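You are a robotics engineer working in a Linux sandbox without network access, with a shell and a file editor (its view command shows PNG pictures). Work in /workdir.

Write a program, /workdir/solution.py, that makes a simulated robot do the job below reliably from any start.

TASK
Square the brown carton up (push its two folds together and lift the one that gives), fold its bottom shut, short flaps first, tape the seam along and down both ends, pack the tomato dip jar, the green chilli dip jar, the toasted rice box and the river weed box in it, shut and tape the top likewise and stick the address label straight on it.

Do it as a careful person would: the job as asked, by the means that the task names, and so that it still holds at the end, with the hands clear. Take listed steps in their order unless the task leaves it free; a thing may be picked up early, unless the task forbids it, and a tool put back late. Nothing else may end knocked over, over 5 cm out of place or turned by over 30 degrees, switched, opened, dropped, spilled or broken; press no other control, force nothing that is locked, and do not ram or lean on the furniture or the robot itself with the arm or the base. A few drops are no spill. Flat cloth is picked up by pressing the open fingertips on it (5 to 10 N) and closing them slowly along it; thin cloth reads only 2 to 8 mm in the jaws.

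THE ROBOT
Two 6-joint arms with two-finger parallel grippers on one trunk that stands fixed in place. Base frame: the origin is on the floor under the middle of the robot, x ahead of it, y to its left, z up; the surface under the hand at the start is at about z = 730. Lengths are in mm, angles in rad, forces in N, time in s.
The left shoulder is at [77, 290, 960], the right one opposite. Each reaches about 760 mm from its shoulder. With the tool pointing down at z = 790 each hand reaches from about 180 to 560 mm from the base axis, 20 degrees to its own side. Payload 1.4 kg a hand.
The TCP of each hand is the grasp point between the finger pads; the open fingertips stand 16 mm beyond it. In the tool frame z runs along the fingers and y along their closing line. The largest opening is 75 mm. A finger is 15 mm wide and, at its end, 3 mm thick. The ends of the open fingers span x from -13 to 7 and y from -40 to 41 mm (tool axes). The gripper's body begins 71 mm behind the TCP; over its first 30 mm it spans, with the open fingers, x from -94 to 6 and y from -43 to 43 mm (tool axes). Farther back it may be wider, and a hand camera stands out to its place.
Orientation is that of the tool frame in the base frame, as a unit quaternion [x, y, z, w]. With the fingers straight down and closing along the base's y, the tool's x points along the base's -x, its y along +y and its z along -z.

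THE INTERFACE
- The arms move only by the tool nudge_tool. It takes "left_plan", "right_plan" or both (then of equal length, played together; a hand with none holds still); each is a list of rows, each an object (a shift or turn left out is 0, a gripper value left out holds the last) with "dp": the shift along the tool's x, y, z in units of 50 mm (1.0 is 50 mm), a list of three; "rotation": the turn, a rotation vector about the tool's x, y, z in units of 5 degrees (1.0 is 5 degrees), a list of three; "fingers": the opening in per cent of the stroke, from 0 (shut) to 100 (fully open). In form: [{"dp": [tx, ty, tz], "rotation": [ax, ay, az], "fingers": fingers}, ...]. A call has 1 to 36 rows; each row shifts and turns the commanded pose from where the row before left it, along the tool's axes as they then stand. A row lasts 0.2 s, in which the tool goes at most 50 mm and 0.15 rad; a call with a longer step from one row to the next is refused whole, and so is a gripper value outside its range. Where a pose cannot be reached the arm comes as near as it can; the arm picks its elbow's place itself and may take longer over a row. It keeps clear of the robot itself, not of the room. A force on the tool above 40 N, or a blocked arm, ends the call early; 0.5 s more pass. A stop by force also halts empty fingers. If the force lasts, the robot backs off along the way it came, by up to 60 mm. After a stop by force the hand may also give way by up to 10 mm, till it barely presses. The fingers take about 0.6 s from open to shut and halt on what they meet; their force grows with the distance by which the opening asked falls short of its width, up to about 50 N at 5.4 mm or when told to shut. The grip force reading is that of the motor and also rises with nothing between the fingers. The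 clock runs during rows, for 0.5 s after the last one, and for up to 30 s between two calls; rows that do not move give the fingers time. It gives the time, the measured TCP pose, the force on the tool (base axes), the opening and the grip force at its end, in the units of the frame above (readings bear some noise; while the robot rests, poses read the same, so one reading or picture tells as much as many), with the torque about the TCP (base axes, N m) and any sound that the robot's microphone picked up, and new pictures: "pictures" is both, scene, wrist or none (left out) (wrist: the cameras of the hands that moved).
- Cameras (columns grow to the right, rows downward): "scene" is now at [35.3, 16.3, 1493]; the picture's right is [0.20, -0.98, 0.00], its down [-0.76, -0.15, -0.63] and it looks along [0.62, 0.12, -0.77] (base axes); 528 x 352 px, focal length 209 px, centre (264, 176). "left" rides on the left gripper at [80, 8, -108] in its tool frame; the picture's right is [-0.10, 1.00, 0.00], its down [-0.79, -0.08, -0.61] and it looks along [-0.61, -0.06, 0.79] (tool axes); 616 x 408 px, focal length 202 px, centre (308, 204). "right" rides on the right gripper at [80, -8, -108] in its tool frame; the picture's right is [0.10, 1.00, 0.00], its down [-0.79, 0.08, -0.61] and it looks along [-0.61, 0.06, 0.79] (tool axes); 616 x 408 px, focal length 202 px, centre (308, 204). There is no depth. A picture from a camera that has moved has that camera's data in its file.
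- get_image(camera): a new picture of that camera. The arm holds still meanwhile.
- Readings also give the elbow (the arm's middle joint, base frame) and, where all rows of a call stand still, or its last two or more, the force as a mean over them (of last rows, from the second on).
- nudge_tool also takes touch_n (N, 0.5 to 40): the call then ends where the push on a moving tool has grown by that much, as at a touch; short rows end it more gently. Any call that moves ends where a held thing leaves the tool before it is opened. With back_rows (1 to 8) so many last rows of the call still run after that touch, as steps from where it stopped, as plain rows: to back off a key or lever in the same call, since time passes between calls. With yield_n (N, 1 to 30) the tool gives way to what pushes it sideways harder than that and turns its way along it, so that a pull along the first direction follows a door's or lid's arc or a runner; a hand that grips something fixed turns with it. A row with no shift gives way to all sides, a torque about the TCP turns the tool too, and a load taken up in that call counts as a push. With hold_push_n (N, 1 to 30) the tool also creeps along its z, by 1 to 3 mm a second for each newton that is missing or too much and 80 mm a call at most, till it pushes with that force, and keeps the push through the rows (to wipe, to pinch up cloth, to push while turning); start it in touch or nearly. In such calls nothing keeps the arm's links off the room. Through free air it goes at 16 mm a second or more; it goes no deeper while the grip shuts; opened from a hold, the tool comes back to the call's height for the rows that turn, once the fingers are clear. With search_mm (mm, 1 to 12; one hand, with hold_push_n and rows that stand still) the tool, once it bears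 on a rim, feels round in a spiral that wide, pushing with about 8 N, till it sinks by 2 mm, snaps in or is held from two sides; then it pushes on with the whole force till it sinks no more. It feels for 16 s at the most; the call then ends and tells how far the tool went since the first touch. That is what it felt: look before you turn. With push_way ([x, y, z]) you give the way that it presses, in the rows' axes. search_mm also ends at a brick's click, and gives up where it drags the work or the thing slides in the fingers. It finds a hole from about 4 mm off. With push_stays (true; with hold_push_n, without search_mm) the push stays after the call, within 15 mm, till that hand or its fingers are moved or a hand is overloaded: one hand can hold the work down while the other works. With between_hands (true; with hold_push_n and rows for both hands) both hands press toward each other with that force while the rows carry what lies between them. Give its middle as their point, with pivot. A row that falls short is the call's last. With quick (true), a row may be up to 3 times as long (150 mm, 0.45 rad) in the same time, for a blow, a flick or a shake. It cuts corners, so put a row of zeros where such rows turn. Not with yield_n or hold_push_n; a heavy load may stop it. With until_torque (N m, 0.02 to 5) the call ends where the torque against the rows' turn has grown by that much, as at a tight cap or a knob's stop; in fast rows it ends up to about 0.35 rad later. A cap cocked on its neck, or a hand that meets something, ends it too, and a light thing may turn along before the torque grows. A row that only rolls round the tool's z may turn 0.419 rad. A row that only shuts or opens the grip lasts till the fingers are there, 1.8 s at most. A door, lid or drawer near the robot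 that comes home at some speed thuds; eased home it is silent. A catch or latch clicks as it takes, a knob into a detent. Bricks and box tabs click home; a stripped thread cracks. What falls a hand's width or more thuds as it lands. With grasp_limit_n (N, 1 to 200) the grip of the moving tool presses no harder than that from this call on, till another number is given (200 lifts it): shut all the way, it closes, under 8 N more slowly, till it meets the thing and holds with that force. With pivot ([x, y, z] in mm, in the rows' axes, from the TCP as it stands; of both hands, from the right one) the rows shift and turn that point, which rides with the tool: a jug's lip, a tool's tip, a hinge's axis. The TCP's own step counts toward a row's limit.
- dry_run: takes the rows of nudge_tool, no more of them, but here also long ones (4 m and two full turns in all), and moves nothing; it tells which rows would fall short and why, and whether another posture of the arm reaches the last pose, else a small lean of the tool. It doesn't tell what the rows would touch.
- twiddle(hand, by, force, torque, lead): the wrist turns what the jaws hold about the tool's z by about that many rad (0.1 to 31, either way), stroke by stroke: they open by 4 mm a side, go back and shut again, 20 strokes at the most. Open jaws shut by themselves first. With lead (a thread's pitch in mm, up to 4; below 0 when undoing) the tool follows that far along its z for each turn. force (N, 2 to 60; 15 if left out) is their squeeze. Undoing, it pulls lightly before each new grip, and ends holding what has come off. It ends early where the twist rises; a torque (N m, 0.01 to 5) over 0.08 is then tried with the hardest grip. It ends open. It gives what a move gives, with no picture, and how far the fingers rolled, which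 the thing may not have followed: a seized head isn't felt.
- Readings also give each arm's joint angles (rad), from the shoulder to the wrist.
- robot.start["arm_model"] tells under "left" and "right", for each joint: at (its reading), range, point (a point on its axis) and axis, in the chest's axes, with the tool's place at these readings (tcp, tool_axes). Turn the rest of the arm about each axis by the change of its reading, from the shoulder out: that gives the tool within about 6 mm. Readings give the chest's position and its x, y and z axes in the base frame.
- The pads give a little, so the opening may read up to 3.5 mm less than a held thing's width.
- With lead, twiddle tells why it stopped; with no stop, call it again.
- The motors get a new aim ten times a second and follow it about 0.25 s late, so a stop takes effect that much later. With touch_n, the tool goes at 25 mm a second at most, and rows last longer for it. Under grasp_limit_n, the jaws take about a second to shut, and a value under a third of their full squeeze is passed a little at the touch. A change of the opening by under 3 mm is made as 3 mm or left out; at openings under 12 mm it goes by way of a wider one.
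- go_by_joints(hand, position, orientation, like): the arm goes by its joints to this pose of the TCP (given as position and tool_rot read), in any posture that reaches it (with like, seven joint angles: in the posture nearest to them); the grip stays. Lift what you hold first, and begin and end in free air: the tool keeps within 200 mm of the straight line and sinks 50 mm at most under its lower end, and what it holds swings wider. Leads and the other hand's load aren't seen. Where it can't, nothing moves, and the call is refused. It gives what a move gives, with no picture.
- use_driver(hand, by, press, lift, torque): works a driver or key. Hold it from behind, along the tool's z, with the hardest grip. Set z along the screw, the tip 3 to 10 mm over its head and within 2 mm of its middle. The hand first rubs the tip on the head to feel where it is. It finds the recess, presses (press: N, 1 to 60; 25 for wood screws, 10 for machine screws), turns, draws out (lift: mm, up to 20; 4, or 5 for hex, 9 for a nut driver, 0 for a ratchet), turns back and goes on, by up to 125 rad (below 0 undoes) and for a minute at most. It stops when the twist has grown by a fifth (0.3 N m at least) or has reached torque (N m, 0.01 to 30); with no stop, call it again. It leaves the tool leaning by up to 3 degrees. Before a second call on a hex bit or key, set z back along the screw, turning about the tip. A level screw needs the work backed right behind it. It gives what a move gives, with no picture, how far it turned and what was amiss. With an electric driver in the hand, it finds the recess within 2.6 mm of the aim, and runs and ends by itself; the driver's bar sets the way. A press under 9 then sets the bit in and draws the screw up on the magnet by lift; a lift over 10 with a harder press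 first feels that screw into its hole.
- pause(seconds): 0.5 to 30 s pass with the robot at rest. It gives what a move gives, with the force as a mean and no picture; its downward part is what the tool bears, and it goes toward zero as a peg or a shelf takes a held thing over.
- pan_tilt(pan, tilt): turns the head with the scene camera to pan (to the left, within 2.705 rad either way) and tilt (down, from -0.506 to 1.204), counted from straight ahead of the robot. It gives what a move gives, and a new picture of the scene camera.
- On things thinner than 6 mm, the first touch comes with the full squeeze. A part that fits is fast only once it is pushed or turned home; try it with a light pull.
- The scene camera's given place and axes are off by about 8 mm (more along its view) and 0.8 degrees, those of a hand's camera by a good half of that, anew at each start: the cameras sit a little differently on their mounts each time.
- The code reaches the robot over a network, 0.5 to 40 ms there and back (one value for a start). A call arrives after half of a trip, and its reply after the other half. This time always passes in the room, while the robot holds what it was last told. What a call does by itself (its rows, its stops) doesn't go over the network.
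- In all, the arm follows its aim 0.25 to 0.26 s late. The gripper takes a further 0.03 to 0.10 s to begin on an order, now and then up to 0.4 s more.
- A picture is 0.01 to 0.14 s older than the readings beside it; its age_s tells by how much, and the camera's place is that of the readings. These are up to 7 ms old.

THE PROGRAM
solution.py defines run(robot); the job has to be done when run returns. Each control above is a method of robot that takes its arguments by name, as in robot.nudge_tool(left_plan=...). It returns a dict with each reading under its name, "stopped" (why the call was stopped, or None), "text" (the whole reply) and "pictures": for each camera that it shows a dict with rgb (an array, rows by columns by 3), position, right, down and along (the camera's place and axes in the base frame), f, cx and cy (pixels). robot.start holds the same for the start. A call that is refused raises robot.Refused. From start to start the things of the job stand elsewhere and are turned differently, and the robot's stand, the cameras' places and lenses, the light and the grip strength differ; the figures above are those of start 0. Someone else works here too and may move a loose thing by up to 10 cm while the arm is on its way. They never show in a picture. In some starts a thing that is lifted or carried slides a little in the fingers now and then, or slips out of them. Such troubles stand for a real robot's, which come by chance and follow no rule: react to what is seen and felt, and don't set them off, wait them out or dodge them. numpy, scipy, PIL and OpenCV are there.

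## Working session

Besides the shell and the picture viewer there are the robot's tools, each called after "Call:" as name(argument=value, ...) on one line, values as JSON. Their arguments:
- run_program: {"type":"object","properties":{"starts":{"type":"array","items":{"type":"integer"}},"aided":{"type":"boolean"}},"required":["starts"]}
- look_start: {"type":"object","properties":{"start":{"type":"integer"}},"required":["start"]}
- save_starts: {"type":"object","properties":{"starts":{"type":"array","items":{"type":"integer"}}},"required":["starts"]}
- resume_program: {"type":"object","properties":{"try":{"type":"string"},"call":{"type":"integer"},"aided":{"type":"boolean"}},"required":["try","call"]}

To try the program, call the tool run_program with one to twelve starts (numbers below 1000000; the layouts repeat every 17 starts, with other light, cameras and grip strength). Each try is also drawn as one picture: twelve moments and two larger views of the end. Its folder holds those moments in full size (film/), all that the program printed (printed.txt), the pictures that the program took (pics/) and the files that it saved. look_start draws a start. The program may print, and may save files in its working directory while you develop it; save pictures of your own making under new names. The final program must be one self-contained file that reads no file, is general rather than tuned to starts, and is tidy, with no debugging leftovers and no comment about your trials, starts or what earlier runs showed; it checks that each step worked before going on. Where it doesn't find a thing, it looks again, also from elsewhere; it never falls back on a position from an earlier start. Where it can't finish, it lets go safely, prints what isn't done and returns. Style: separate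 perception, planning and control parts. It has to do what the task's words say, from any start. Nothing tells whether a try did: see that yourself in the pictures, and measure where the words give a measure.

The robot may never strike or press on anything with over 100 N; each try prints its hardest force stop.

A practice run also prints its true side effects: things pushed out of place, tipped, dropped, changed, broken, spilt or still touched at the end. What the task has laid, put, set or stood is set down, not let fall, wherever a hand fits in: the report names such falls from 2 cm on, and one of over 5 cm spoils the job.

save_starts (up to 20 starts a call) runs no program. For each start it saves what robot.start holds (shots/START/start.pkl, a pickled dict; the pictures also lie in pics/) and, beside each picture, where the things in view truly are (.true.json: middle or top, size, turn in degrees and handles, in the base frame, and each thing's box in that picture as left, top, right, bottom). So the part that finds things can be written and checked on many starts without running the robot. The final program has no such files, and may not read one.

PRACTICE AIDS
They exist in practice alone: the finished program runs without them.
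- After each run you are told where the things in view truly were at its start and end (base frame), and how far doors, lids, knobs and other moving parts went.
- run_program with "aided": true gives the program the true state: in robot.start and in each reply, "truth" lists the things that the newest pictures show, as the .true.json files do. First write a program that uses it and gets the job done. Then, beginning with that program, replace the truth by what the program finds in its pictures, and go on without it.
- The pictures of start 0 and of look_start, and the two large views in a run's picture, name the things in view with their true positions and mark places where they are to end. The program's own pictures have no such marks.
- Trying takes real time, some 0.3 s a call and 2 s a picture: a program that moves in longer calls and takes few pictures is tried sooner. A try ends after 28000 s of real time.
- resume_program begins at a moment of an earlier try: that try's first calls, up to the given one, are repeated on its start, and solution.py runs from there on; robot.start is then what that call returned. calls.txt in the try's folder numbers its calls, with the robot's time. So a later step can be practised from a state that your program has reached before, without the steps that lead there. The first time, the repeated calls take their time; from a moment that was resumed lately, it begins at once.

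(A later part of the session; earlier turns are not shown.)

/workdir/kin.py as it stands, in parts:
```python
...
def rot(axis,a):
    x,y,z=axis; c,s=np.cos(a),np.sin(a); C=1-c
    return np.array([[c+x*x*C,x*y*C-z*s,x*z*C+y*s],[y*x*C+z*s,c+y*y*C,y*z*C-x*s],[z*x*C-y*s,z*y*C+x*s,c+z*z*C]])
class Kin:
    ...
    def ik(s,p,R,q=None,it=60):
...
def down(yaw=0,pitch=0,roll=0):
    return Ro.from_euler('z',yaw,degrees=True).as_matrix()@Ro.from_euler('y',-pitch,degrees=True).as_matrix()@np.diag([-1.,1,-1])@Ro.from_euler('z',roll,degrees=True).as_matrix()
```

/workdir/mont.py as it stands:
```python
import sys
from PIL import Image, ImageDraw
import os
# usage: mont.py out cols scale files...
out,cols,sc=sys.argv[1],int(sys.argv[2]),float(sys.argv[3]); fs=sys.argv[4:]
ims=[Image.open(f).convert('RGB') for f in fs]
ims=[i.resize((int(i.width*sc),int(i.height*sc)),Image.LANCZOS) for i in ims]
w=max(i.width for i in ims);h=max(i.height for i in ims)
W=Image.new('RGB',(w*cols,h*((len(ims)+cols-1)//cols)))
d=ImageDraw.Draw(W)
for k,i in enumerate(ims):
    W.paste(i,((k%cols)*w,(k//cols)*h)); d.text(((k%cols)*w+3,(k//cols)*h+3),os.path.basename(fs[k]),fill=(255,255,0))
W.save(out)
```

Call:
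run_program(starts=[11], aided=true)

```text
start 11: the program ran to its end; ended at 27 s after 49 calls; force stops 0; side effects: none; picture: runs/004_start11/film.png
truly, at the start (base frame, mm): brown carton middle [400.0, -66.0, 732.0], turned -88.0 degrees; tomato dip jar middle [496.0, 73.0, 763.0], turned 179.0 degrees; brown carton inside top [358.0, -68.0, 808.0], turned -88.0 degrees; green chilli dip jar middle [398.0, 101.0, 763.0], turned 28.0 degrees; toasted rice box middle [643.0, -155.0, 750.0], turned -161.0 degrees; river weed box middle [568.0, 162.0, 747.0], turned 66.0 degrees; address label middle [669.0, 131.0, 805.0], turned -85.0 degrees; brown carton back bottom flap middle [319.0, -219.0, 741.0], turned to 0.0 degrees (shut 90.0, open 0.0); brown carton front bottom flap middle [314.0, -69.0, 732.0], turned to 0.0 degrees (shut 90.0, open 0.0); brown carton left bottom flap middle [316.0, -39.0, 738.0], turned to 0.0 degrees (shut 90.0, open 0.0); brown carton back wall middle [405.0, -216.0, 741.0], turned to 178.0 degrees (shut 90.0, open 0.0); brown carton left wall middle [399.0, -36.0, 738.0], turned to 2.0 degrees (shut 90.0, open 0.0); brown carton back top flap middle [492.0, -213.0, 741.0], turned to 0.0 degrees (shut 90.0, open 0.0); black die middle [466.0, 440.0, 742.0], turned -90.0 degrees; brown carton front top flap middle [486.0, -63.0, 732.0], turned to 0.0 degrees (shut 90.0, open 0.0); brown carton left top flap middle [481.0, -33.0, 738.0], turned to 0.0 degrees (shut 90.0, open 0.0)
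truly, at the end (base frame, mm): brown carton middle [400.0, -66.0, 732.0], turned -88.0 degrees; tomato dip jar middle [496.0, 73.0, 763.0], turned 179.0 degrees; brown carton inside top [358.0, -68.0, 808.0], turned -88.0 degrees; green chilli dip jar middle [398.0, 101.0, 763.0], turned 28.0 degrees; toasted rice box middle [643.0, -155.0, 750.0], turned -161.0 degrees; river weed box middle [568.0, 162.0, 747.0], turned 66.0 degrees; address label middle [669.0, 131.0, 805.0], turned -85.0 degrees; red tape gun middle [527.0, -437.0, 759.0], turned -5.0 degrees; brown carton right top flap middle [489.0, -243.0, 734.0], turned to -0.0 degrees (shut 90.0, open 0.0); brown carton back top flap middle [492.0, -213.0, 741.0], turned to 0.0 degrees (shut 90.0, open 0.0); brown carton right wall middle [406.0, -246.0, 734.0], turned to 2.0 degrees (shut 90.0, open 0.0); brown carton back wall middle [405.0, -216.0, 741.0], turned to 178.0 degrees (shut 90.0, open 0.0); brown carton right bottom flap middle [324.0, -249.0, 734.0], turned to -0.0 degrees (shut 90.0, open 0.0); brown carton back bottom flap middle [319.0, -219.0, 741.0], turned to 0.0 degrees (shut 90.0, open 0.0); black die middle [466.0, 440.0, 742.0], turned -90.0 degrees; brass die middle [466.0, 360.0, 742.0], turned -90.0 degrees
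truly, parts that move: brown carton back bottom flap turns from 90 (shut) to 0 (open) degrees: 0 at the start, 0 to 0 on the way, 0 at the end; brown carton front bottom flap turns from 90 (shut) to 0 (open) degrees: 0 at the start, 0 to 0 on the way, 0 at the end; brown carton left bottom flap turns from 90 (shut) to 0 (open) degrees: 0 at the start, 0 to 0 on the way, 0 at the end; brown carton back wall turns from 90 (shut) to 0 (open) degrees: 178 at the start, 178 to 178 on the way, 178 at the end; brown carton left wall turns from 90 (shut) to 0 (open) degrees: 2 at the start, 2 to 2 on the way, 2 at the end; brown carton back top flap turns from 90 (shut) to 0 (open) degrees: 0 at the start, 0 to 0 on the way, 0 at the end; brown carton front top flap turns from 90 (shut) to 0 (open) degrees: 0 at the start, 0 to 0 on the way, 0 at the end; brown carton left top flap turns from 90 (shut) to 0 (open) degrees: 0 at the start, 0 to 0 on the way, 0 at the end
262, 1.566, 0.503] None
{'right_plan': [{'dp': [0.04, 0, 0]}]} 11.5 [306.5, -138.3, 958.2] [2.3, 0.2, 0.1] [0.504, 0.237, 0.0, 1.646, 1.264, 1.566, 0.506] None
{'right_plan': [{'dp': [0.04, 0, 0]}]} 12.2 [305.0, -139.2, 957.1] [0.8, 0.1, 0.0] [0.504, 0.232, 0.0, 1.656, 1.26, 1.566, 0.504] None
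{'right_plan': [{'dp': [0, 0.04, 0]}]} 13.0 [304.0, -137.4, 957.2] [-0.3, -0.4, 0.2] [0.511, 0.234, 0.0, 1.656, 1.26, 1.566, 0.511] None
{'right_plan': [{'dp': [0, 0.04, 0]}]} 13.7 [303.5, -135.7, 957.6] [-0.3, 0.3, 0.1] [0.517, 0.234, 0.0, 1.655, 1.26, 1.566, 0.518] None
{'right_plan': [{'dp': [0, 0.04, 0]}]} 14.4 [303.1, -133.9, 958.6] [-0.9, -1.2, -1.5] [0.522, 0.232, 0.0, 1.651, 1.262, 1.566, 0.522] None
{'right_plan': [{'dp': [0, 0.04, 0]}]} 15.1 [303.8, -131.4, 959.2] [-0.9, -0.6, -1.2] [0.527, 0.236, 0.0, 1.644, 1.26, 1.566, 0.527] None
{'right_plan': [{'dp': [0, 0, 0.04]}]} 15.8 [304.8, -131.0, 957.8] [0.2, -0.6, -0.3] [0.527, 0.239, 0.0, 1.644, 1.255, 1.566, 0.527] None
{'right_plan': [{'dp': [0, 0, 0.04]}]} 16.6 [304.1, -130.6, 955.9] [-1.4, -0.3, -0.1] [0.529, 0.241, 0.0, 1.651, 1.251, 1.566, 0.529] None
{'right_plan': [{'dp': [0, 0, 0.04]}]} 17.3 [304.6, -130.2, 953.7] [0.3, -0.5, -0.3] [0.529, 0.241, 0.0, 1.66, 1.239, 1.566, 0.529] None
{'right_plan': [{'dp': [0, 0, 0.04]}]} 18.0 [304.8, -131.1, 952.3] [-1.0, -0.3, 0.8] [0.527, 0.241, 0.0, 1.665, 1.234, 1.566, 0.529] None
{'right_plan': [{'fingers': 0}]} 19.3 [304.9, -130.3, 951.4] [0.3, -0.2, -0.5] [0.527, 0.243, 0.0, 1.667, 1.23, 1.564, 0.529] None
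right [640, -150, 960] [639.8, -150.9, 963.8] [0.307, 0.658, 0.0, 1.272, 0.272, 1.819, 0.187] None
right [700, -150, 1000] [700.4, -148.8, 1013.0] [0.279, 1.11, 0.0, 0.271, 0.791, 1.803, 0.164] None
refused [700, -100, 1060] it found no way there; nothing moved
refused [700, -220, 1060] it found no way there; nothing moved
right [690, -150, 930] [689.6, -151.0, 924.3] [0.281, 0.923, 0.0, 0.958, 0.333, 1.803, 0.164] None
right [560, -300, 930] [562.3, -305.4, 929.4] [-0.007, 0.593, 0.0, 1.295, 0.724, 1.581, 0.005] None
refused [690, -450, 830] it found no way there; nothing moved
refused [600, -440, 830] it found no way there; nothing moved
refused [620, -400, 810] it found no way there; nothing moved
refused [620, -480, 810] it found no way there; nothing moved
right [540, -480, 820] [542.2, -482.6, 829.6] [-0.438, 1.346, 0.0, 0.258, 1.503, 1.576, 1.133] None
right [540, -400, 820] [540.1, -401.6, 818.4] [-0.12, 0.963, 0.0, 1.054, 1.124, 1.569, -1.686] None
```

```bash
cd /workdir; head -42 runs/004_start11/printed.txt | cut -c1-220; ls runs/004_start11/pics/*png; python3 - <<'E'
from PIL import Image
import glob
fs=sorted(f for f in glob.glob('runs/004_start11/pics/*right.png') if '000' not in f)
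W=Image.new('RGB',(1232,1632))
for k,f in enumerate(fs[:2]):
    W.paste(Image.open(f).rotate(180).resize((1232,816),Image.LANCZOS),(0,816*k))
W.save('pics/a.png')
E
python3 mont.py pics/b.png 2 1.5 $(ls runs/004_start11/pics/*right.png | tail -2)
```

```text
{'right_plan': [{'dp': [0, 0, 0]}]} 0.8 [304.1, -137.9, 959.0] [0.6, 0.3, -0.4] [0.51, 0.225, 0.0, 1.658, 1.26, 1.566, 0.511] None
time: 0.8
left_position: [263.0, 462.8, 958.0]
left_tool_rot: [0.0, 1.0, 0.006, -0.001]
left_ft_force: [0.2, -1.3, -0.4]
left_mean force: [0.08, 0.1, 0.19]
left_moment: [0.03, -0.01, -0.01]
left_grip_width: 75.0
left_grasp_force: 0.0
left_joint angles: [-0.578, 0.089, 0.0, 1.82, 1.227, 1.581, -0.576]
left_elbow: [97.0, 324.3, 1223.0]
right_position: [304.1, -137.9, 959.0]
right_tool_rot: [0.001, 1.0, 0.002, -0.002]
right_ft_force: [0.6, 0.3, -0.4]
right_mean force: [-0.24, -0.19, 0.07]
right_moment: [0.0, 0.04, 0.01]
right_grip_width: 75.0
right_grasp_force: 0.0
right_joint angles: [0.51, 0.225, 0.0, 1.658, 1.26, 1.566, 0.511]
right_elbow: [129.0, -261.0, 1217.0]
right joints allow a turn about the tool's z of: [1.571, -2.618]
chest position: [-0.0, 0.1, 960.0]
chest axes: [[1.0, 0.0, 0.0], [0.0, 1.0, 0.0], [0.0, 0.0, 1.0]]
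head pan, tilt: [0.157, 0.902]
{'right_plan': [{'dp': [0, 0, 0]}]} 1.5 [304.1, -137.9, 959.0] [0.2, -0.2, 0.5] [0.51, 0.225, 0.0, 1.658, 1.26, 1.566, 0.511] None
{'right_plan': [{'dp': [0, 0, 0]}]} 2.2 [304.1, -137.9, 959.0] [-0.6, -1.1, -0.2] [0.51, 0.225, 0.0, 1.658, 1.26, 1.566, 0.511] None
{'right_plan': [{'dp': [0, 0, 0]}]} 2.9 [304.1, -137.9, 959.0] [-0.3, -0.4, 0.1] [0.51, 0.225, 0.0, 1.658, 1.26, 1.566, 0.511] None
{'right_plan': [{'dp': [0, 0, 0]}]} 3.6 [304.1, -137.9, 959.0] [-0.2, 0.7, -0.2] [0.51, 0.225, 0.0, 1.658, 1.26, 1.566, 0.511] None
{'right_plan': [{'dp': [-0.04, 0, 0]}]} 4.3 [305.2, -138.2, 959.1] [-1.7, -0.4, -0.4] [0.508, 0.229, 0.0, 1.653, 1.26, 1.566, 0.511] None
{'right_plan': [{'dp': [-0.04, 0, 0]}]} 5.1 [306.9, -137.8, 959.3] [0.5, 0.7, -0.2] [0.506, 0.234, 0.0, 1.646, 1.26, 1.566, 0.51] None
{'right_plan': [{'dp': [-0.04, 0, 0]}]} 5.8 [309.6, -137.7, 959.4] [-1.4, -0.2, 0.5] [0.503, 0.241, 0.0, 1.637, 1.262, 1.566, 0.504] None
{'right_plan': [{'dp': [-0.04, 0, 0]}]} 6.5 [311.2, -137.2, 959.4] [-1.0, 0.2, -0.6] [0.501, 0.246, 0.0, 1.628, 1.262, 1.566, 0.504] None
{'right_plan': [{'dp': [-0.04, 0, 0]}]} 7.2 [314.2, -137.4, 959.5] [-2.3, -0.4, -0.5] [0.497, 0.258, 0.0, 1.616, 1.265, 1.566, 0.499] None
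{'right_plan': [{'dp': [-0.04, 0, 0]}]} 7.9 [315.5, -137.0, 958.1] [-1.1, 0.2, 0.0] [0.496, 0.264, 0.0, 1.611, 1.265, 1.566, 0.497] None
{'right_plan': [{'dp': [0.04, 0, 0]}]} 8.7 [314.3, -137.1, 957.8] [0.5, 1.2, 1.1] [0.497, 0.262, 0.0, 1.616, 1.264, 1.566, 0.497] None
{'right_plan': [{'dp': [0.04, 0, 0]}]} 9.4 [313.7, -137.6, 957.8] [2.1, 1.3, 0.7] [0.497, 0.26, 0.0, 1.62, 1.265, 1.566, 0.497] None
{'right_plan': [{'dp': [0.04, 0, 0]}]} 10.1 [310.6, -138.4, 957.2] [0.9, 0.6, -0.1] [0.499, 0.251, 0.0, 1.634, 1.262, 1.566, 0.499] None
{'right_plan': [{'dp': [0.04, 0, 0]}]} 10.8 [308.6, -137.9, 957.6] [1.1, 0.7, 0.4] [0.503, 0.246, 0.0, 1.639, 1.262, 1.566, 0.503] None
{'right_plan': [{'dp': [0.04, 0, 0]}]} 11.5 [306.5, -138.3, 958.2] [2.3, 0.2, 0.1] [0.504, 0.237, 0.0, 1.646, 1.264, 1.566, 0.506] None
{'right_plan': [{'dp': [0.04, 0, 0]}]} 12.2 [305.0, -139.2, 957.1] [0.8, 0.1, 0.0] [0.504, 0.232, 0.0, 1.656, 1.26, 1.566, 0.504] None
{'right_plan': [{'dp': [0, 0.04, 0]}]} 13.0 [304.0, -137.4, 957.2] [-0.3, -0.4, 0.2] [0.511, 0.234, 0.0, 1.656, 1.26, 1.566, 0.511] None
{'right_plan': [{'dp': [0, 0.04, 0]}]} 13.7 [303.5, -135.7, 957.6] [-0.3, 0.3, 0.1] [0.517, 0.234, 0.0, 1.655, 1.26, 1.566, 0.518] None
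runs/004_start11/pics/000_left.png
runs/004_start11/pics/000_right.png
runs/004_start11/pics/000_scene.png
runs/004_start11/pics/032_right.png
runs/004_start11/pics/034_right.png
runs/004_start11/pics/036_right.png
runs/004_start11/pics/038_right.png
runs/004_start11/pics/040_right.png
runs/004_start11/pics/043_right.png
runs/004_start11/pics/045_right.png
runs/004_start11/pics/047_right.png
runs/004_start11/pics/049_right.png
runs/004_start11/pics/052_right.png
runs/004_start11/pics/054_right.png
```

View /workdir/pics/a.png

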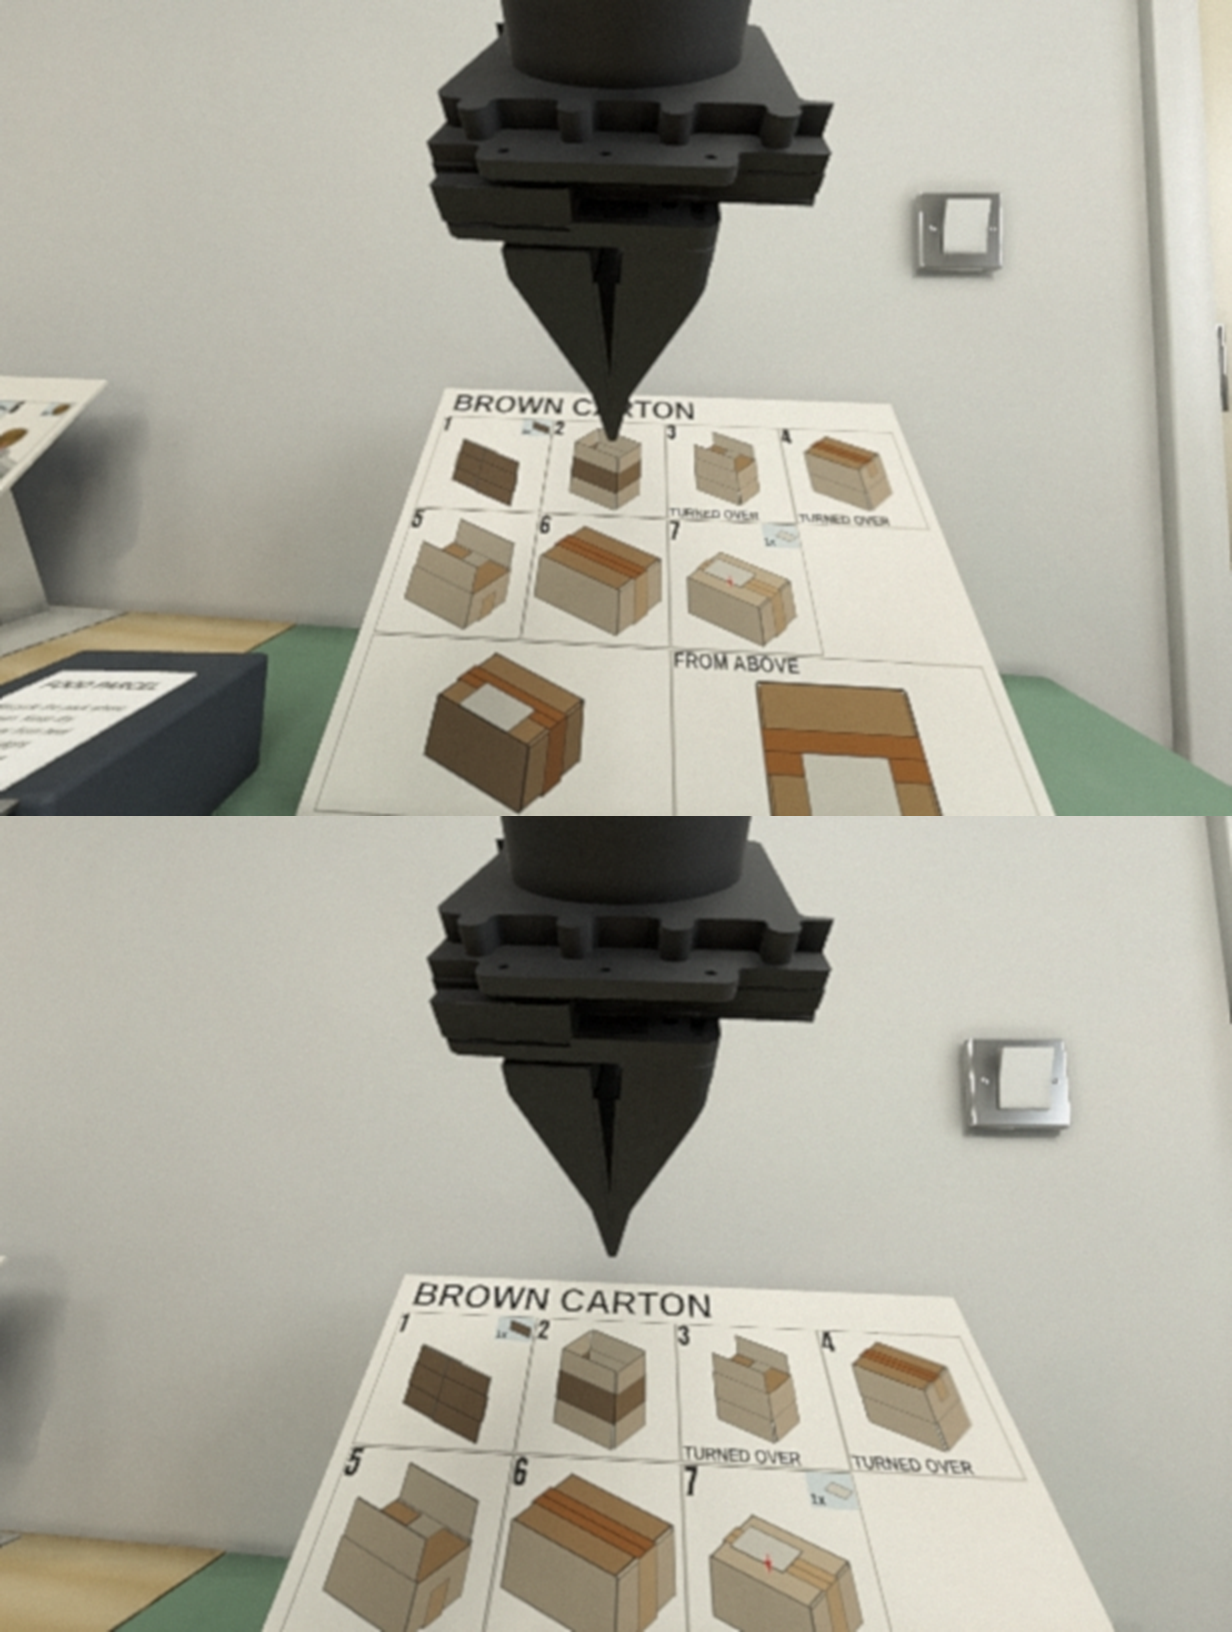

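View /workdir/pics/b.png

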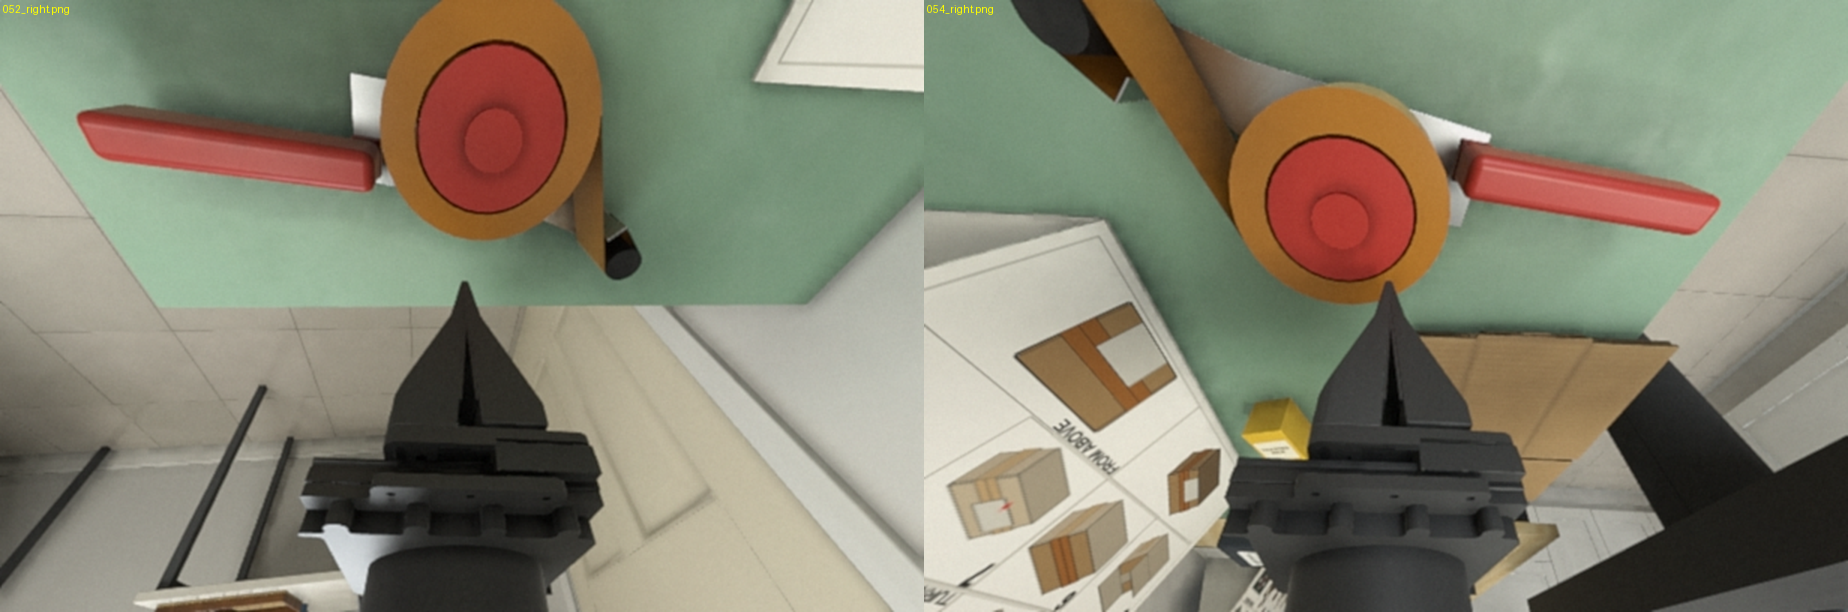

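```bash
cd /workdir
cat > dev.py <<'E'
import pickle, os
np.set_printoptions(precision=1,suppress=True,linewidth=200)
def V(*a): return np.array(a,float)
def unit(v): v=np.asarray(v,float); return v/np.linalg.norm(v)
def frame(z,x):
    z=unit(z); x=np.asarray(x,float); x=unit(x-z*(x@z)); return np.column_stack([x,np.cross(z,x),z])
def Rz(a): return rot((0,0,1),np.radians(a))
def Rx(a): return rot((1,0,0),np.radians(a))
def Ry(a): return rot((0,1,0),np.radians(a))
class Arm:
    def __init__(s,h,r,model):
        s.h=h; s.K=Kin(model); s.read(r); s.sync(); s.f=min(100,r[h+'_grip_width']/75*100)
    def read(s,r):
        h=s.h
        s.p=np.array(r[h+'_position']); s.R=Ro.from_quat(r[h+'_tool_rot']).as_matrix(); s.F=np.array(r[h+'_ft_force']); s.M=np.array(r[h+'_moment'])
        s.q=np.array(r[h+'_joint angles'])[[0,1,3,4,5,6]]; s.w=r[h+'_grip_width']; s.g=r[h+'_grasp_force']
    def sync(s): s.cp=s.p.copy(); s.cR=s.R.copy()
MODEL=None
class Bot:
    def __init__(s,robot):
        s.r=robot; r=robot.start
        m=r.get('arm_model') or pickle.load(open('/workdir/shots/11/start.pkl','rb'))['arm_model']
        s.L=Arm('left',r,m['left']); s.R=Arm('right',r,m['right']); s.A={'left':s.L,'right':s.R}
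        s.T={}; s.log=[]; s.n=0; s.took(r)
    def took(s,r):
        s.last=r
        if 'left_position' in r: s.L.read(r); s.R.read(r); s.t=r['time']
        for t in r.get('truth') or []: s.T[t['name']]=t
        if r.get('pictures'): s.log.append(dict(r,ql=s.L.q,qr=s.R.q,pl=(s.L.p,s.L.R),pr=(s.R.p,s.R.R)))
        for l in r['text'].split('\n'):
            if not l.startswith(('time','left_','right_','chest','head','pictures','left joints','right joints','truth')): print('   >>',l[:300])
        return r
    def call(s,name,**k):
        r=getattr(s.r,name)(**k); s.n+=1; return s.took(r)
    def state(s,tag=''):
        o=f'[{s.n}] {tag}'
        for a in (s.L,s.R): o+=f' {a.h[0].upper()} p{a.p} e{a.p-a.cp} F{a.F} w{a.w:.1f}/{a.g:.0f}'
        print(o)
    def joints(s,h,p,R):
        a=s.A[h]
        r=s.call('go_by_joints',hand=h,position=list(map(float,p)),orientation=Ro.from_matrix(R).as_quat().tolist())
        a.cp=np.array(p,float);a.cR=R
        if r['stopped']: a.sync()
        return r
    def move(s,L=None,R=None,step=25,turn=0.12,hold=0,**opt):
        """L,R: list of waypoints (p,R[,f]); None entries keep"""
        ways={h:(w if isinstance(w,list) else [w]) for h,w in (('left',L),('right',R)) if w is not None}
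        n=max(len(w) for w in ways.values())
        cur={h:(s.A[h].cp,s.A[h].cR,s.A[h].f) for h in ways}; seq={h:[] for h in ways}
        for i in range(n):
            tg={};m=1
            for h,w in ways.items():
                t=tuple(w[min(i,len(w)-1)]); t=t+(None,)*(3-len(t))
                t=tuple(c if v is None else v for v,c in zip(t,cur[h])); tg[h]=t
                m=max(m,np.linalg.norm(t[0]-cur[h][0])/step,Ro.from_matrix(cur[h][1].T@t[1]).magnitude()/turn)
            m=int(np.ceil(m-1e-6))
            for h in ways:
                p0,R0,f0=cur[h];p1,R1,f1=tg[h]; rv=Ro.from_matrix(R0.T@R1).as_rotvec()
                for k in range(1,m+1): seq[h].append((p0+(p1-p0)*k/m,R0@Ro.from_rotvec(rv*k/m).as_matrix(),f1))
                cur[h]=tg[h]
        for h in ways:
            seq[h]+= [seq[h][-1]]*hold
            q=s.A[h].q
            for p,Rm,f in seq[h]:
                q,e=s.A[h].K.ik(p,Rm,q)
                if e>3: print('   !! unreachable',h,p,round(e),np.round(q,2).tolist()); break
        N=len(seq[h])
        for i in range(0,N,36):
            k=dict(opt)
            if i+36<N: k.pop('pictures',None)
            for h in ways:
                a=s.A[h];rows=[]
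                for p,Rm,f in seq[h][i:i+36]:
                    row={'dp':(a.cR.T@(p-a.cp)/50).tolist(),'rotation':(np.degrees(Ro.from_matrix(a.cR.T@Rm).as_rotvec())/5).tolist()}
                    if f!=a.f: row['fingers']=float(f)
                    rows.append(row); a.cp,a.cR,a.f=p,Rm,f
                k[h+'_plan']=rows
            r=s.call('nudge_tool',**k)
            if r['stopped']:
                print('   STOP',r['stopped'])
                for h in ways: s.A[h].sync()
                break
        return r
    def pic(s,c='scene'): return s.call('get_image',camera=c)
    def carton(s):
        T={t['name']:t for t in s.last.get('truth') or []}
        o='   '
        for k,t in sorted(T.items()):
            if k=='brown carton': o+=f"C{t['centre']} yaw{t['yaw']} tilt{t['tilt']} "
            elif k=='brown carton inside': o+=f"in{t.get('top')} {t.get('yaw')} "
            elif k.startswith('brown carton'): o+=''.join(w[0].upper() if w!='bottom' else 'b' for w in k.split()[2:3])+''.join(w[0] for w in k.split()[3:4])+f"={t['now']:.0f}"+(str([int(x) for x in t['centre']]).replace(' ','') if 'wall' in k else '')+' '
            elif 'gun' in k or 'label' in k or 'tape' in k: o+=f"\n   {k}:{ {a:b for a,b in t.items() if a not in('name','box')} } "
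        print(o)
    def save(s):
        pickle.dump(s.log,open('log.pkl','wb'))
        pickle.dump({h:(a.cp,a.cR,a.f) for h,a in s.A.items()},open('cmd.pkl','wb'))
    def restore(s,tr):
        d=pickle.load(open(f'/workdir/runs/{tr}/cmd.pkl','rb'))
        for h,a in s.A.items(): a.cp,a.cR,a.f=d[h]
def run(robot):
    b=Bot(robot)
    try: main(b)
    finally: b.save()
E
cat > x.py <<'E'
def main(b):
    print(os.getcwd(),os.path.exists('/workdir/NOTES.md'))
    c=V(400,-66,730); u=Rz(-88)@V(1,0,0); n=V(0,0,1); w=np.cross(n,u)
    lf=c-u*105; rf=c+u*255
    RL=Rx(-20)@down(-20,15); RR=Rx(30)@down(0,10)
    tip=lambda p,R: p-R[:,2]*16
    b.move(L=(tip(lf-u*14+n*120,RL),RL,0),R=(tip(rf+u*14+n*120,RR),RR,0),step=40)
    b.state()
    b.move(L=(tip(lf-u*14+n*25,RL),RL,0),R=(tip(rf+u*14+n*25,RR),RR,0),pictures='both'); b.state(); b.carton()
    b.move(L=(b.L.cp-n*45,),step=4,touch_n=4); b.state('touchL')
    b.move(R=(b.R.cp-n*45,),step=4,touch_n=4,pictures='both'); b.state('touchR')
    b.move(L=(b.L.cp+n*2,),R=(b.R.cp+n*2,)); b.state()
    for i in range(4):
        b.move(L=(b.L.cp+u*6,),R=(b.R.cp-u*6,),step=3,pictures='scene'); b.state(); b.carton()
E
cat kin.py dev.py x.py > solution.py
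```

```text
(no output)
```

Call:
run_program(starts=[11], aided=true)

```text
start 11: the program ran to its end; ended at 12 s after 9 calls; force stops 0; side effects: carton right is still touched; picture: runs/005_start11/film.png
truly, at the start (base frame, mm): brown carton middle [400.0, -66.0, 732.0], turned -88.0 degrees; tomato dip jar middle [496.0, 73.0, 763.0], turned 179.0 degrees; brown carton inside top [358.0, -68.0, 808.0], turned -88.0 degrees; green chilli dip jar middle [398.0, 101.0, 763.0], turned 28.0 degrees; toasted rice box middle [643.0, -155.0, 750.0], turned -161.0 degrees; river weed box middle [568.0, 162.0, 747.0], turned 66.0 degrees; address label middle [669.0, 131.0, 805.0], turned -85.0 degrees; brown carton back bottom flap middle [319.0, -219.0, 741.0], turned to 0.0 degrees (shut 90.0, open 0.0); brown carton front bottom flap middle [314.0, -69.0, 732.0], turned to 0.0 degrees (shut 90.0, open 0.0); brown carton left bottom flap middle [316.0, -39.0, 738.0], turned to 0.0 degrees (shut 90.0, open 0.0); brown carton back wall middle [405.0, -216.0, 741.0], turned to 178.0 degrees (shut 90.0, open 0.0); brown carton left wall middle [399.0, -36.0, 738.0], turned to 2.0 degrees (shut 90.0, open 0.0); brown carton back top flap middle [492.0, -213.0, 741.0], turned to 0.0 degrees (shut 90.0, open 0.0); black die middle [466.0, 440.0, 742.0], turned -90.0 degrees; brown carton front top flap middle [486.0, -63.0, 732.0], turned to 0.0 degrees (shut 90.0, open 0.0); brown carton left top flap middle [481.0, -33.0, 738.0], turned to 0.0 degrees (shut 90.0, open 0.0)
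truly, at the end (base frame, mm): brown carton middle [400.0, -62.0, 732.0], turned -88.0 degrees; tomato dip jar middle [496.0, 73.0, 763.0], turned 179.0 degrees; brown carton inside top [358.0, -63.0, 808.0], turned -88.0 degrees; green chilli dip jar middle [399.0, 102.0, 763.0], turned 28.0 degrees; toasted rice box middle [643.0, -155.0, 750.0], turned -161.0 degrees; river weed box middle [568.0, 162.0, 747.0], turned 66.0 degrees; address label middle [669.0, 131.0, 805.0], turned -85.0 degrees; brown carton left wall middle [399.0, -31.0, 738.0], turned to 2.0 degrees (shut 90.0, open 0.0); brown carton right wall middle [407.0, -242.0, 734.0], turned to 2.0 degrees (shut 90.0, open 0.0); brown carton left top flap middle [481.0, -28.0, 738.0], turned to 0.0 degrees (shut 90.0, open 0.0); brown carton back wall middle [405.0, -211.0, 741.0], turned to 178.0 degrees (shut 90.0, open 0.0); brown carton right bottom flap middle [324.0, -245.0, 734.0], turned to -0.0 degrees (shut 90.0, open 0.0); brown carton left bottom flap middle [316.0, -35.0, 738.0], turned to 0.0 degrees (shut 90.0, open 0.0); brown carton front top flap middle [486.0, -58.0, 732.0], turned to 0.0 degrees (shut 90.0, open 0.0); brown carton back bottom flap middle [319.0, -215.0, 741.0], turned to 0.0 degrees (shut 90.0, open 0.0); brown carton front bottom flap middle [313.0, -65.0, 732.0], turned to 0.0 degrees (shut 90.0, open 0.0)
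truly, parts that move: brown carton back bottom flap turns from 90 (shut) to 0 (open) degrees: 0 at the start, 0 to 0 on the way, 0 at the end; brown carton front bottom flap turns from 90 (shut) to 0 (open) degrees: 0 at the start, 0 to 0 on the way, 0 at the end; brown carton left bottom flap turns from 90 (shut) to 0 (open) degrees: 0 at the start, 0 to 0 on the way, 0 at the end; brown carton back wall turns from 90 (shut) to 0 (open) degrees: 178 at the start, 178 to 178 on the way, 178 at the end; brown carton left wall turns from 90 (shut) to 0 (open) degrees: 2 at the start, 2 to 2 on the way, 2 at the end; brown carton back top flap turns from 90 (shut) to 0 (open) degrees: 0 at the start, 0 to 0 on the way, 0 at the end; brown carton front top flap turns from 90 (shut) to 0 (open) degrees: 0 at the start, 0 to 0 on the way, 0 at the end; brown carton left top flap turns from 90 (shut) to 0 (open) degrees: 0 at the start, 0 to 0 on the way, 0 at the end
 touchL L p[401.7  51.6 783.8] e[0. 0. 0.] F[-0.2 -0.8  0.5] w0.0/42 R p[ 406.5 -343.5  771. ] e[-0.1 -0.8  2.4] F[-0.5  0.5 -0.7] w0.0/43
   >> stopped in row 10 (right hand): the force on the tool changed by as much as was asked; the commanded pose now lies on the row's line, as far along as the tool got
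   STOP stopped in row 10 (right hand): the force on the tool changed by as much as was asked; the commanded pose now lies on the row's line, as far along as the tool got
[4] touchR L p[401.8  51.5 783.9] e[ 0.1 -0.1  0.1] F[-0.8  0.  -1.2] w0.0/42 R p[ 407.4 -343.3  743.7] e[0. 0. 0.] F[-0.3 -0.3  0.2] w0.0/42
[5]  L p[401.4  51.5 784. ] e[-0.3 -0.1 -1.8] F[0.7 0.2 0.5] w0.0/42 R p[ 407.2 -343.8  744.1] e[-0.2 -0.5 -1.6] F[ 2.6 -1.3 -1. ] w0.0/42
[6]  L p[402.4  46.7 786.6] e[0.5 1.1 0.8] F[-0.6 -0.2  0. ] w0.0/42 R p[ 406.4 -339.5  743.4] e[-0.8 -2.2 -2.3] F[ 0.1 -0.4  0.2] w0.0/42
   
   address label:{'centre': [669.0, 131.0, 805.0], 'size': [76.0, 114.0, 0.0], 'yaw': -85.0, 'tilt': 0, 'foot_top_z': [804.0, 806.0]} C[400.0, -66.0, 732.0] yaw-88.0 tilt0 Bb=0 Bt=0 Bw=178[405,-216,741] Ft=0 in[358.0, -68.0, 808.0] -88.0 Lb=0 Lt=0 Lw=2[399,-36,738] Rb=-0 Rw=2[406,-246,734] 
[7]  L p[402.3  39.8 786.9] e[0.2 0.2 1.1] F[0.5 0.7 0.6] w0.0/42 R p[ 405.9 -333.3  743.5] e[-1.1 -2.  -2.2] F[ 0.8 -0.3 -0.3] w0.0/42
   
   address label:{'centre': [669.0, 131.0, 805.0], 'size': [76.0, 114.0, 0.0], 'yaw': -85.0, 'tilt': 0, 'foot_top_z': [804.0, 806.0]} C[400.0, -66.0, 732.0] yaw-88.0 tilt0 Bb=0 Bt=0 Bw=178[405,-216,741] Ft=0 in[358.0, -68.0, 808.0] -88.0 Lb=0 Lt=0 Lw=2[399,-36,738] Rb=-0 Rw=2[406,-246,734] 
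[8]  L p[402.4  33.3 785.9] e[ 0.1 -0.3  0.1] F[-0.7  0.2  0. ] w0.0/42 R p[ 405.7 -329.1  743.7] e[-1.1 -3.8 -2. ] F[1.5 0.  0.4] w0.0/43
   
   address label:{'centre': [669.0, 131.0, 805.0], 'size': [76.0, 114.0, 0.0], 'yaw': -85.0, 'tilt': 0, 'foot_top_z': [804.0, 806.0]} C[400.0, -66.0, 732.0] yaw-88.0 tilt0 Bb=0 Bt=0 Bw=178[405,-216,741] Ft=0 in[358.0, -68.0, 808.0] -88.0 Lb=0 Lt=0 Lw=2[399,-36,738] Rb=-0 Rw=2[406,-246,734] 
[9]  L p[402.5  27.6 786.6] e[-0.  -0.   0.8] F[ 0.   0.3 -0.3] w0.0/42 R p[ 406.  -322.5  743.5] e[-0.6 -3.2 -2.2] F[-0.5  0.3  1.1] w0.0/43
   
   address label:{'centre': [669.0, 131.0, 805.0], 'size': [76.0, 114.0, 0.0], 'yaw': -85.0, 'tilt': 0, 'foot_top_z': [804.0, 806.0]} C[400.0, -62.0, 732.0] yaw-88.0 tilt0 Bb=0 Bw=178[405,-211,741] Fb=0 Ft=0 in[358.0, -63.0, 808.0] -88.0 Lb=0 Lt=0 Lw=2[399,-31,738] Rb=-0 Rw=2[407,-242,734]
```

```bash
cd /workdir; head -12 runs/005_start11/printed.txt | cut -c1-260; python3 mont.py pics/a.png 3 1 $(ls runs/005_start11/pics/*.png | grep -v 000_ | head -6)
```

```text
/workdir/runs/005_start11 True
[1]  L p[391.5  62.4 864.7] e[-0.5  2.9  0.7] F[-1.2  0.9 -0.3] w0.0/42 R p[ 406.  -342.9  862.1] e[-0.6 -0.2 -1.5] F[-1.6  0.6  0.1] w0.0/43
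[2]  L p[400.5  54.5 783.4] e[ 8.5 -5.  14.4] F[ 1.  -1.9  1.9] w0.0/42 R p[ 406.9 -342.8  771.2] e[ 0.3 -0.1  2.6] F[-0.8  0.   0.7] w0.0/42
   
   address label:{'centre': [669.0, 131.0, 805.0], 'size': [76.0, 114.0, 0.0], 'yaw': -85.0, 'tilt': 0, 'foot_top_z': [804.0, 806.0]} C[400.0, -66.0, 732.0] yaw-88.0 tilt0 Bb=0 Bt=0 Bw=178[405,-216,741] Ft=0 in[358.0, -68.0, 808.0] -88.0 Lb=0 Lt=0 Lw=2[399,-36
   >> stopped in row 2 (left hand): the force on the tool changed by as much as was asked; the commanded pose now lies on the row's line, as far along as the tool got
   STOP stopped in row 2 (left hand): the force on the tool changed by as much as was asked; the commanded pose now lies on the row's line, as far along as the tool got
[3] touchL L p[401.7  51.6 783.8] e[0. 0. 0.] F[-0.2 -0.8  0.5] w0.0/42 R p[ 406.5 -343.5  771. ] e[-0.1 -0.8  2.4] F[-0.5  0.5 -0.7] w0.0/43
   >> stopped in row 10 (right hand): the force on the tool changed by as much as was asked; the commanded pose now lies on the row's line, as far along as the tool got
   STOP stopped in row 10 (right hand): the force on the tool changed by as much as was asked; the commanded pose now lies on the row's line, as far along as the tool got
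[4] touchR L p[401.8  51.5 783.9] e[ 0.1 -0.1  0.1] F[-0.8  0.  -1.2] w0.0/42 R p[ 407.4 -343.3  743.7] e[0. 0. 0.] F[-0.3 -0.3  0.2] w0.0/42
[5]  L p[401.4  51.5 784. ] e[-0.3 -0.1 -1.8] F[0.7 0.2 0.5] w0.0/42 R p[ 407.2 -343.8  744.1] e[-0.2 -0.5 -1.6] F[ 2.6 -1.3 -1. ] w0.0/42
```

View /workdir/pics/a.png

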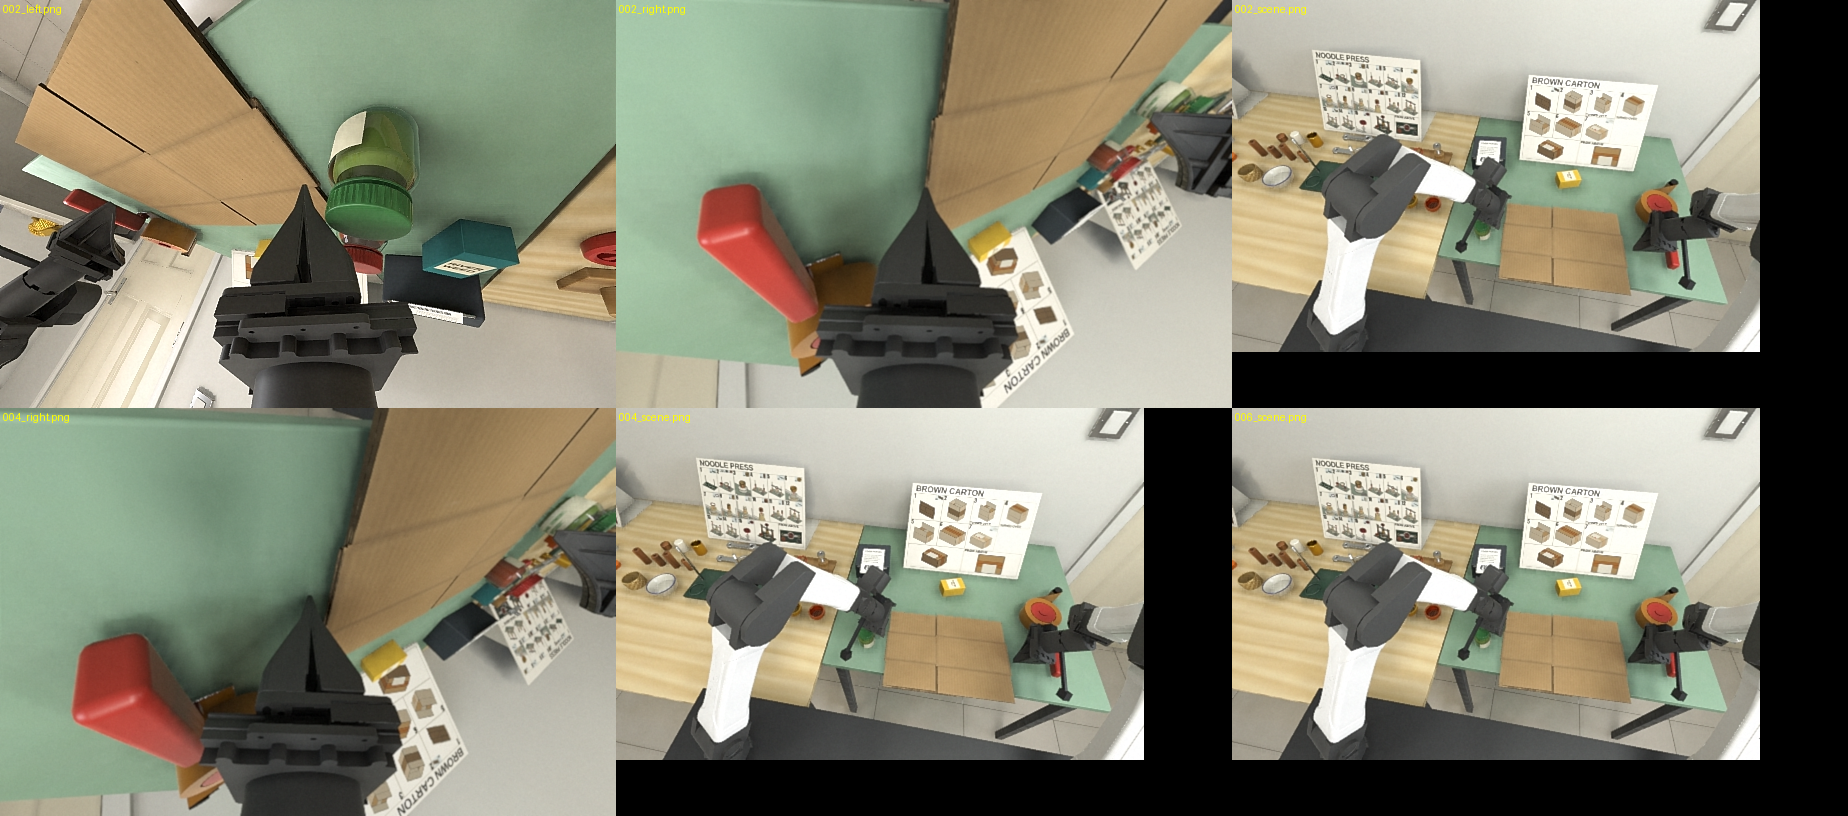

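```bash
cd /workdir; python3 - <<'E'
s=open('dev.py').read()
s=s.replace("""elif 'gun' in k or 'label' in k or 'tape' in k: o+=f"\\n   {k}:{ {a:b for a,b in t.items() if a not in('name','box')} } \"""","""elif any(m in k for m in more): e+=f"\\n   {k}:{ {a:b for a,b in t.items() if a not in('name','box')} } \"""")
s=s.replace("def carton(s):","def carton(s,*more):").replace("o='   '\n","o='   ';e=''\n").replace("""        print(o)
    def save""","""        print(o+e)
    def save""")
s=s.replace("""            if not l.startswith(('time',""","""            if not l.startswith(('stopped','time',""").replace("print('   STOP',r['stopped'])","print('   STOP',r['stopped'][:100])")
open('dev.py','w').write(s)
E
cat > x.py <<'E'
def main(b):
    c=V(442,-131,730); u=Rz(-83)@V(1,0,0); n=V(0,0,1); w=np.cross(n,u)
    lf=c-u*105; rf=c+u*255
    RL=Rx(-30)@down(-10,15); RR=Rx(20)@down(0,10)
    tip=lambda p,R: p-R[:,2]*16
    b.move(L=(tip(lf-u*14+n*120,RL),RL,0),R=(tip(rf+u*14+n*120,RR),RR,0),step=40)
    b.move(L=(tip(lf-u*14+n*15,RL),RL,0),R=(tip(rf+u*14+n*15,RR),RR,0)); b.state()
    b.move(L=(b.L.cp-n*45,),step=4,touch_n=4); b.state('touchL')
    b.move(R=(b.R.cp-n*45,),step=4,touch_n=4,pictures='both'); b.state('touchR')
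    b.move(L=(b.L.cp+n*1,),R=(b.R.cp+n*3,)); b.state()
    for i in range(8):
        b.move(L=(b.L.cp+u*8,),R=(b.R.cp-u*8,),step=3,pictures='scene'); b.state(); b.carton()
E
cat kin.py dev.py x.py > solution.py
```

```text
(no output)
```

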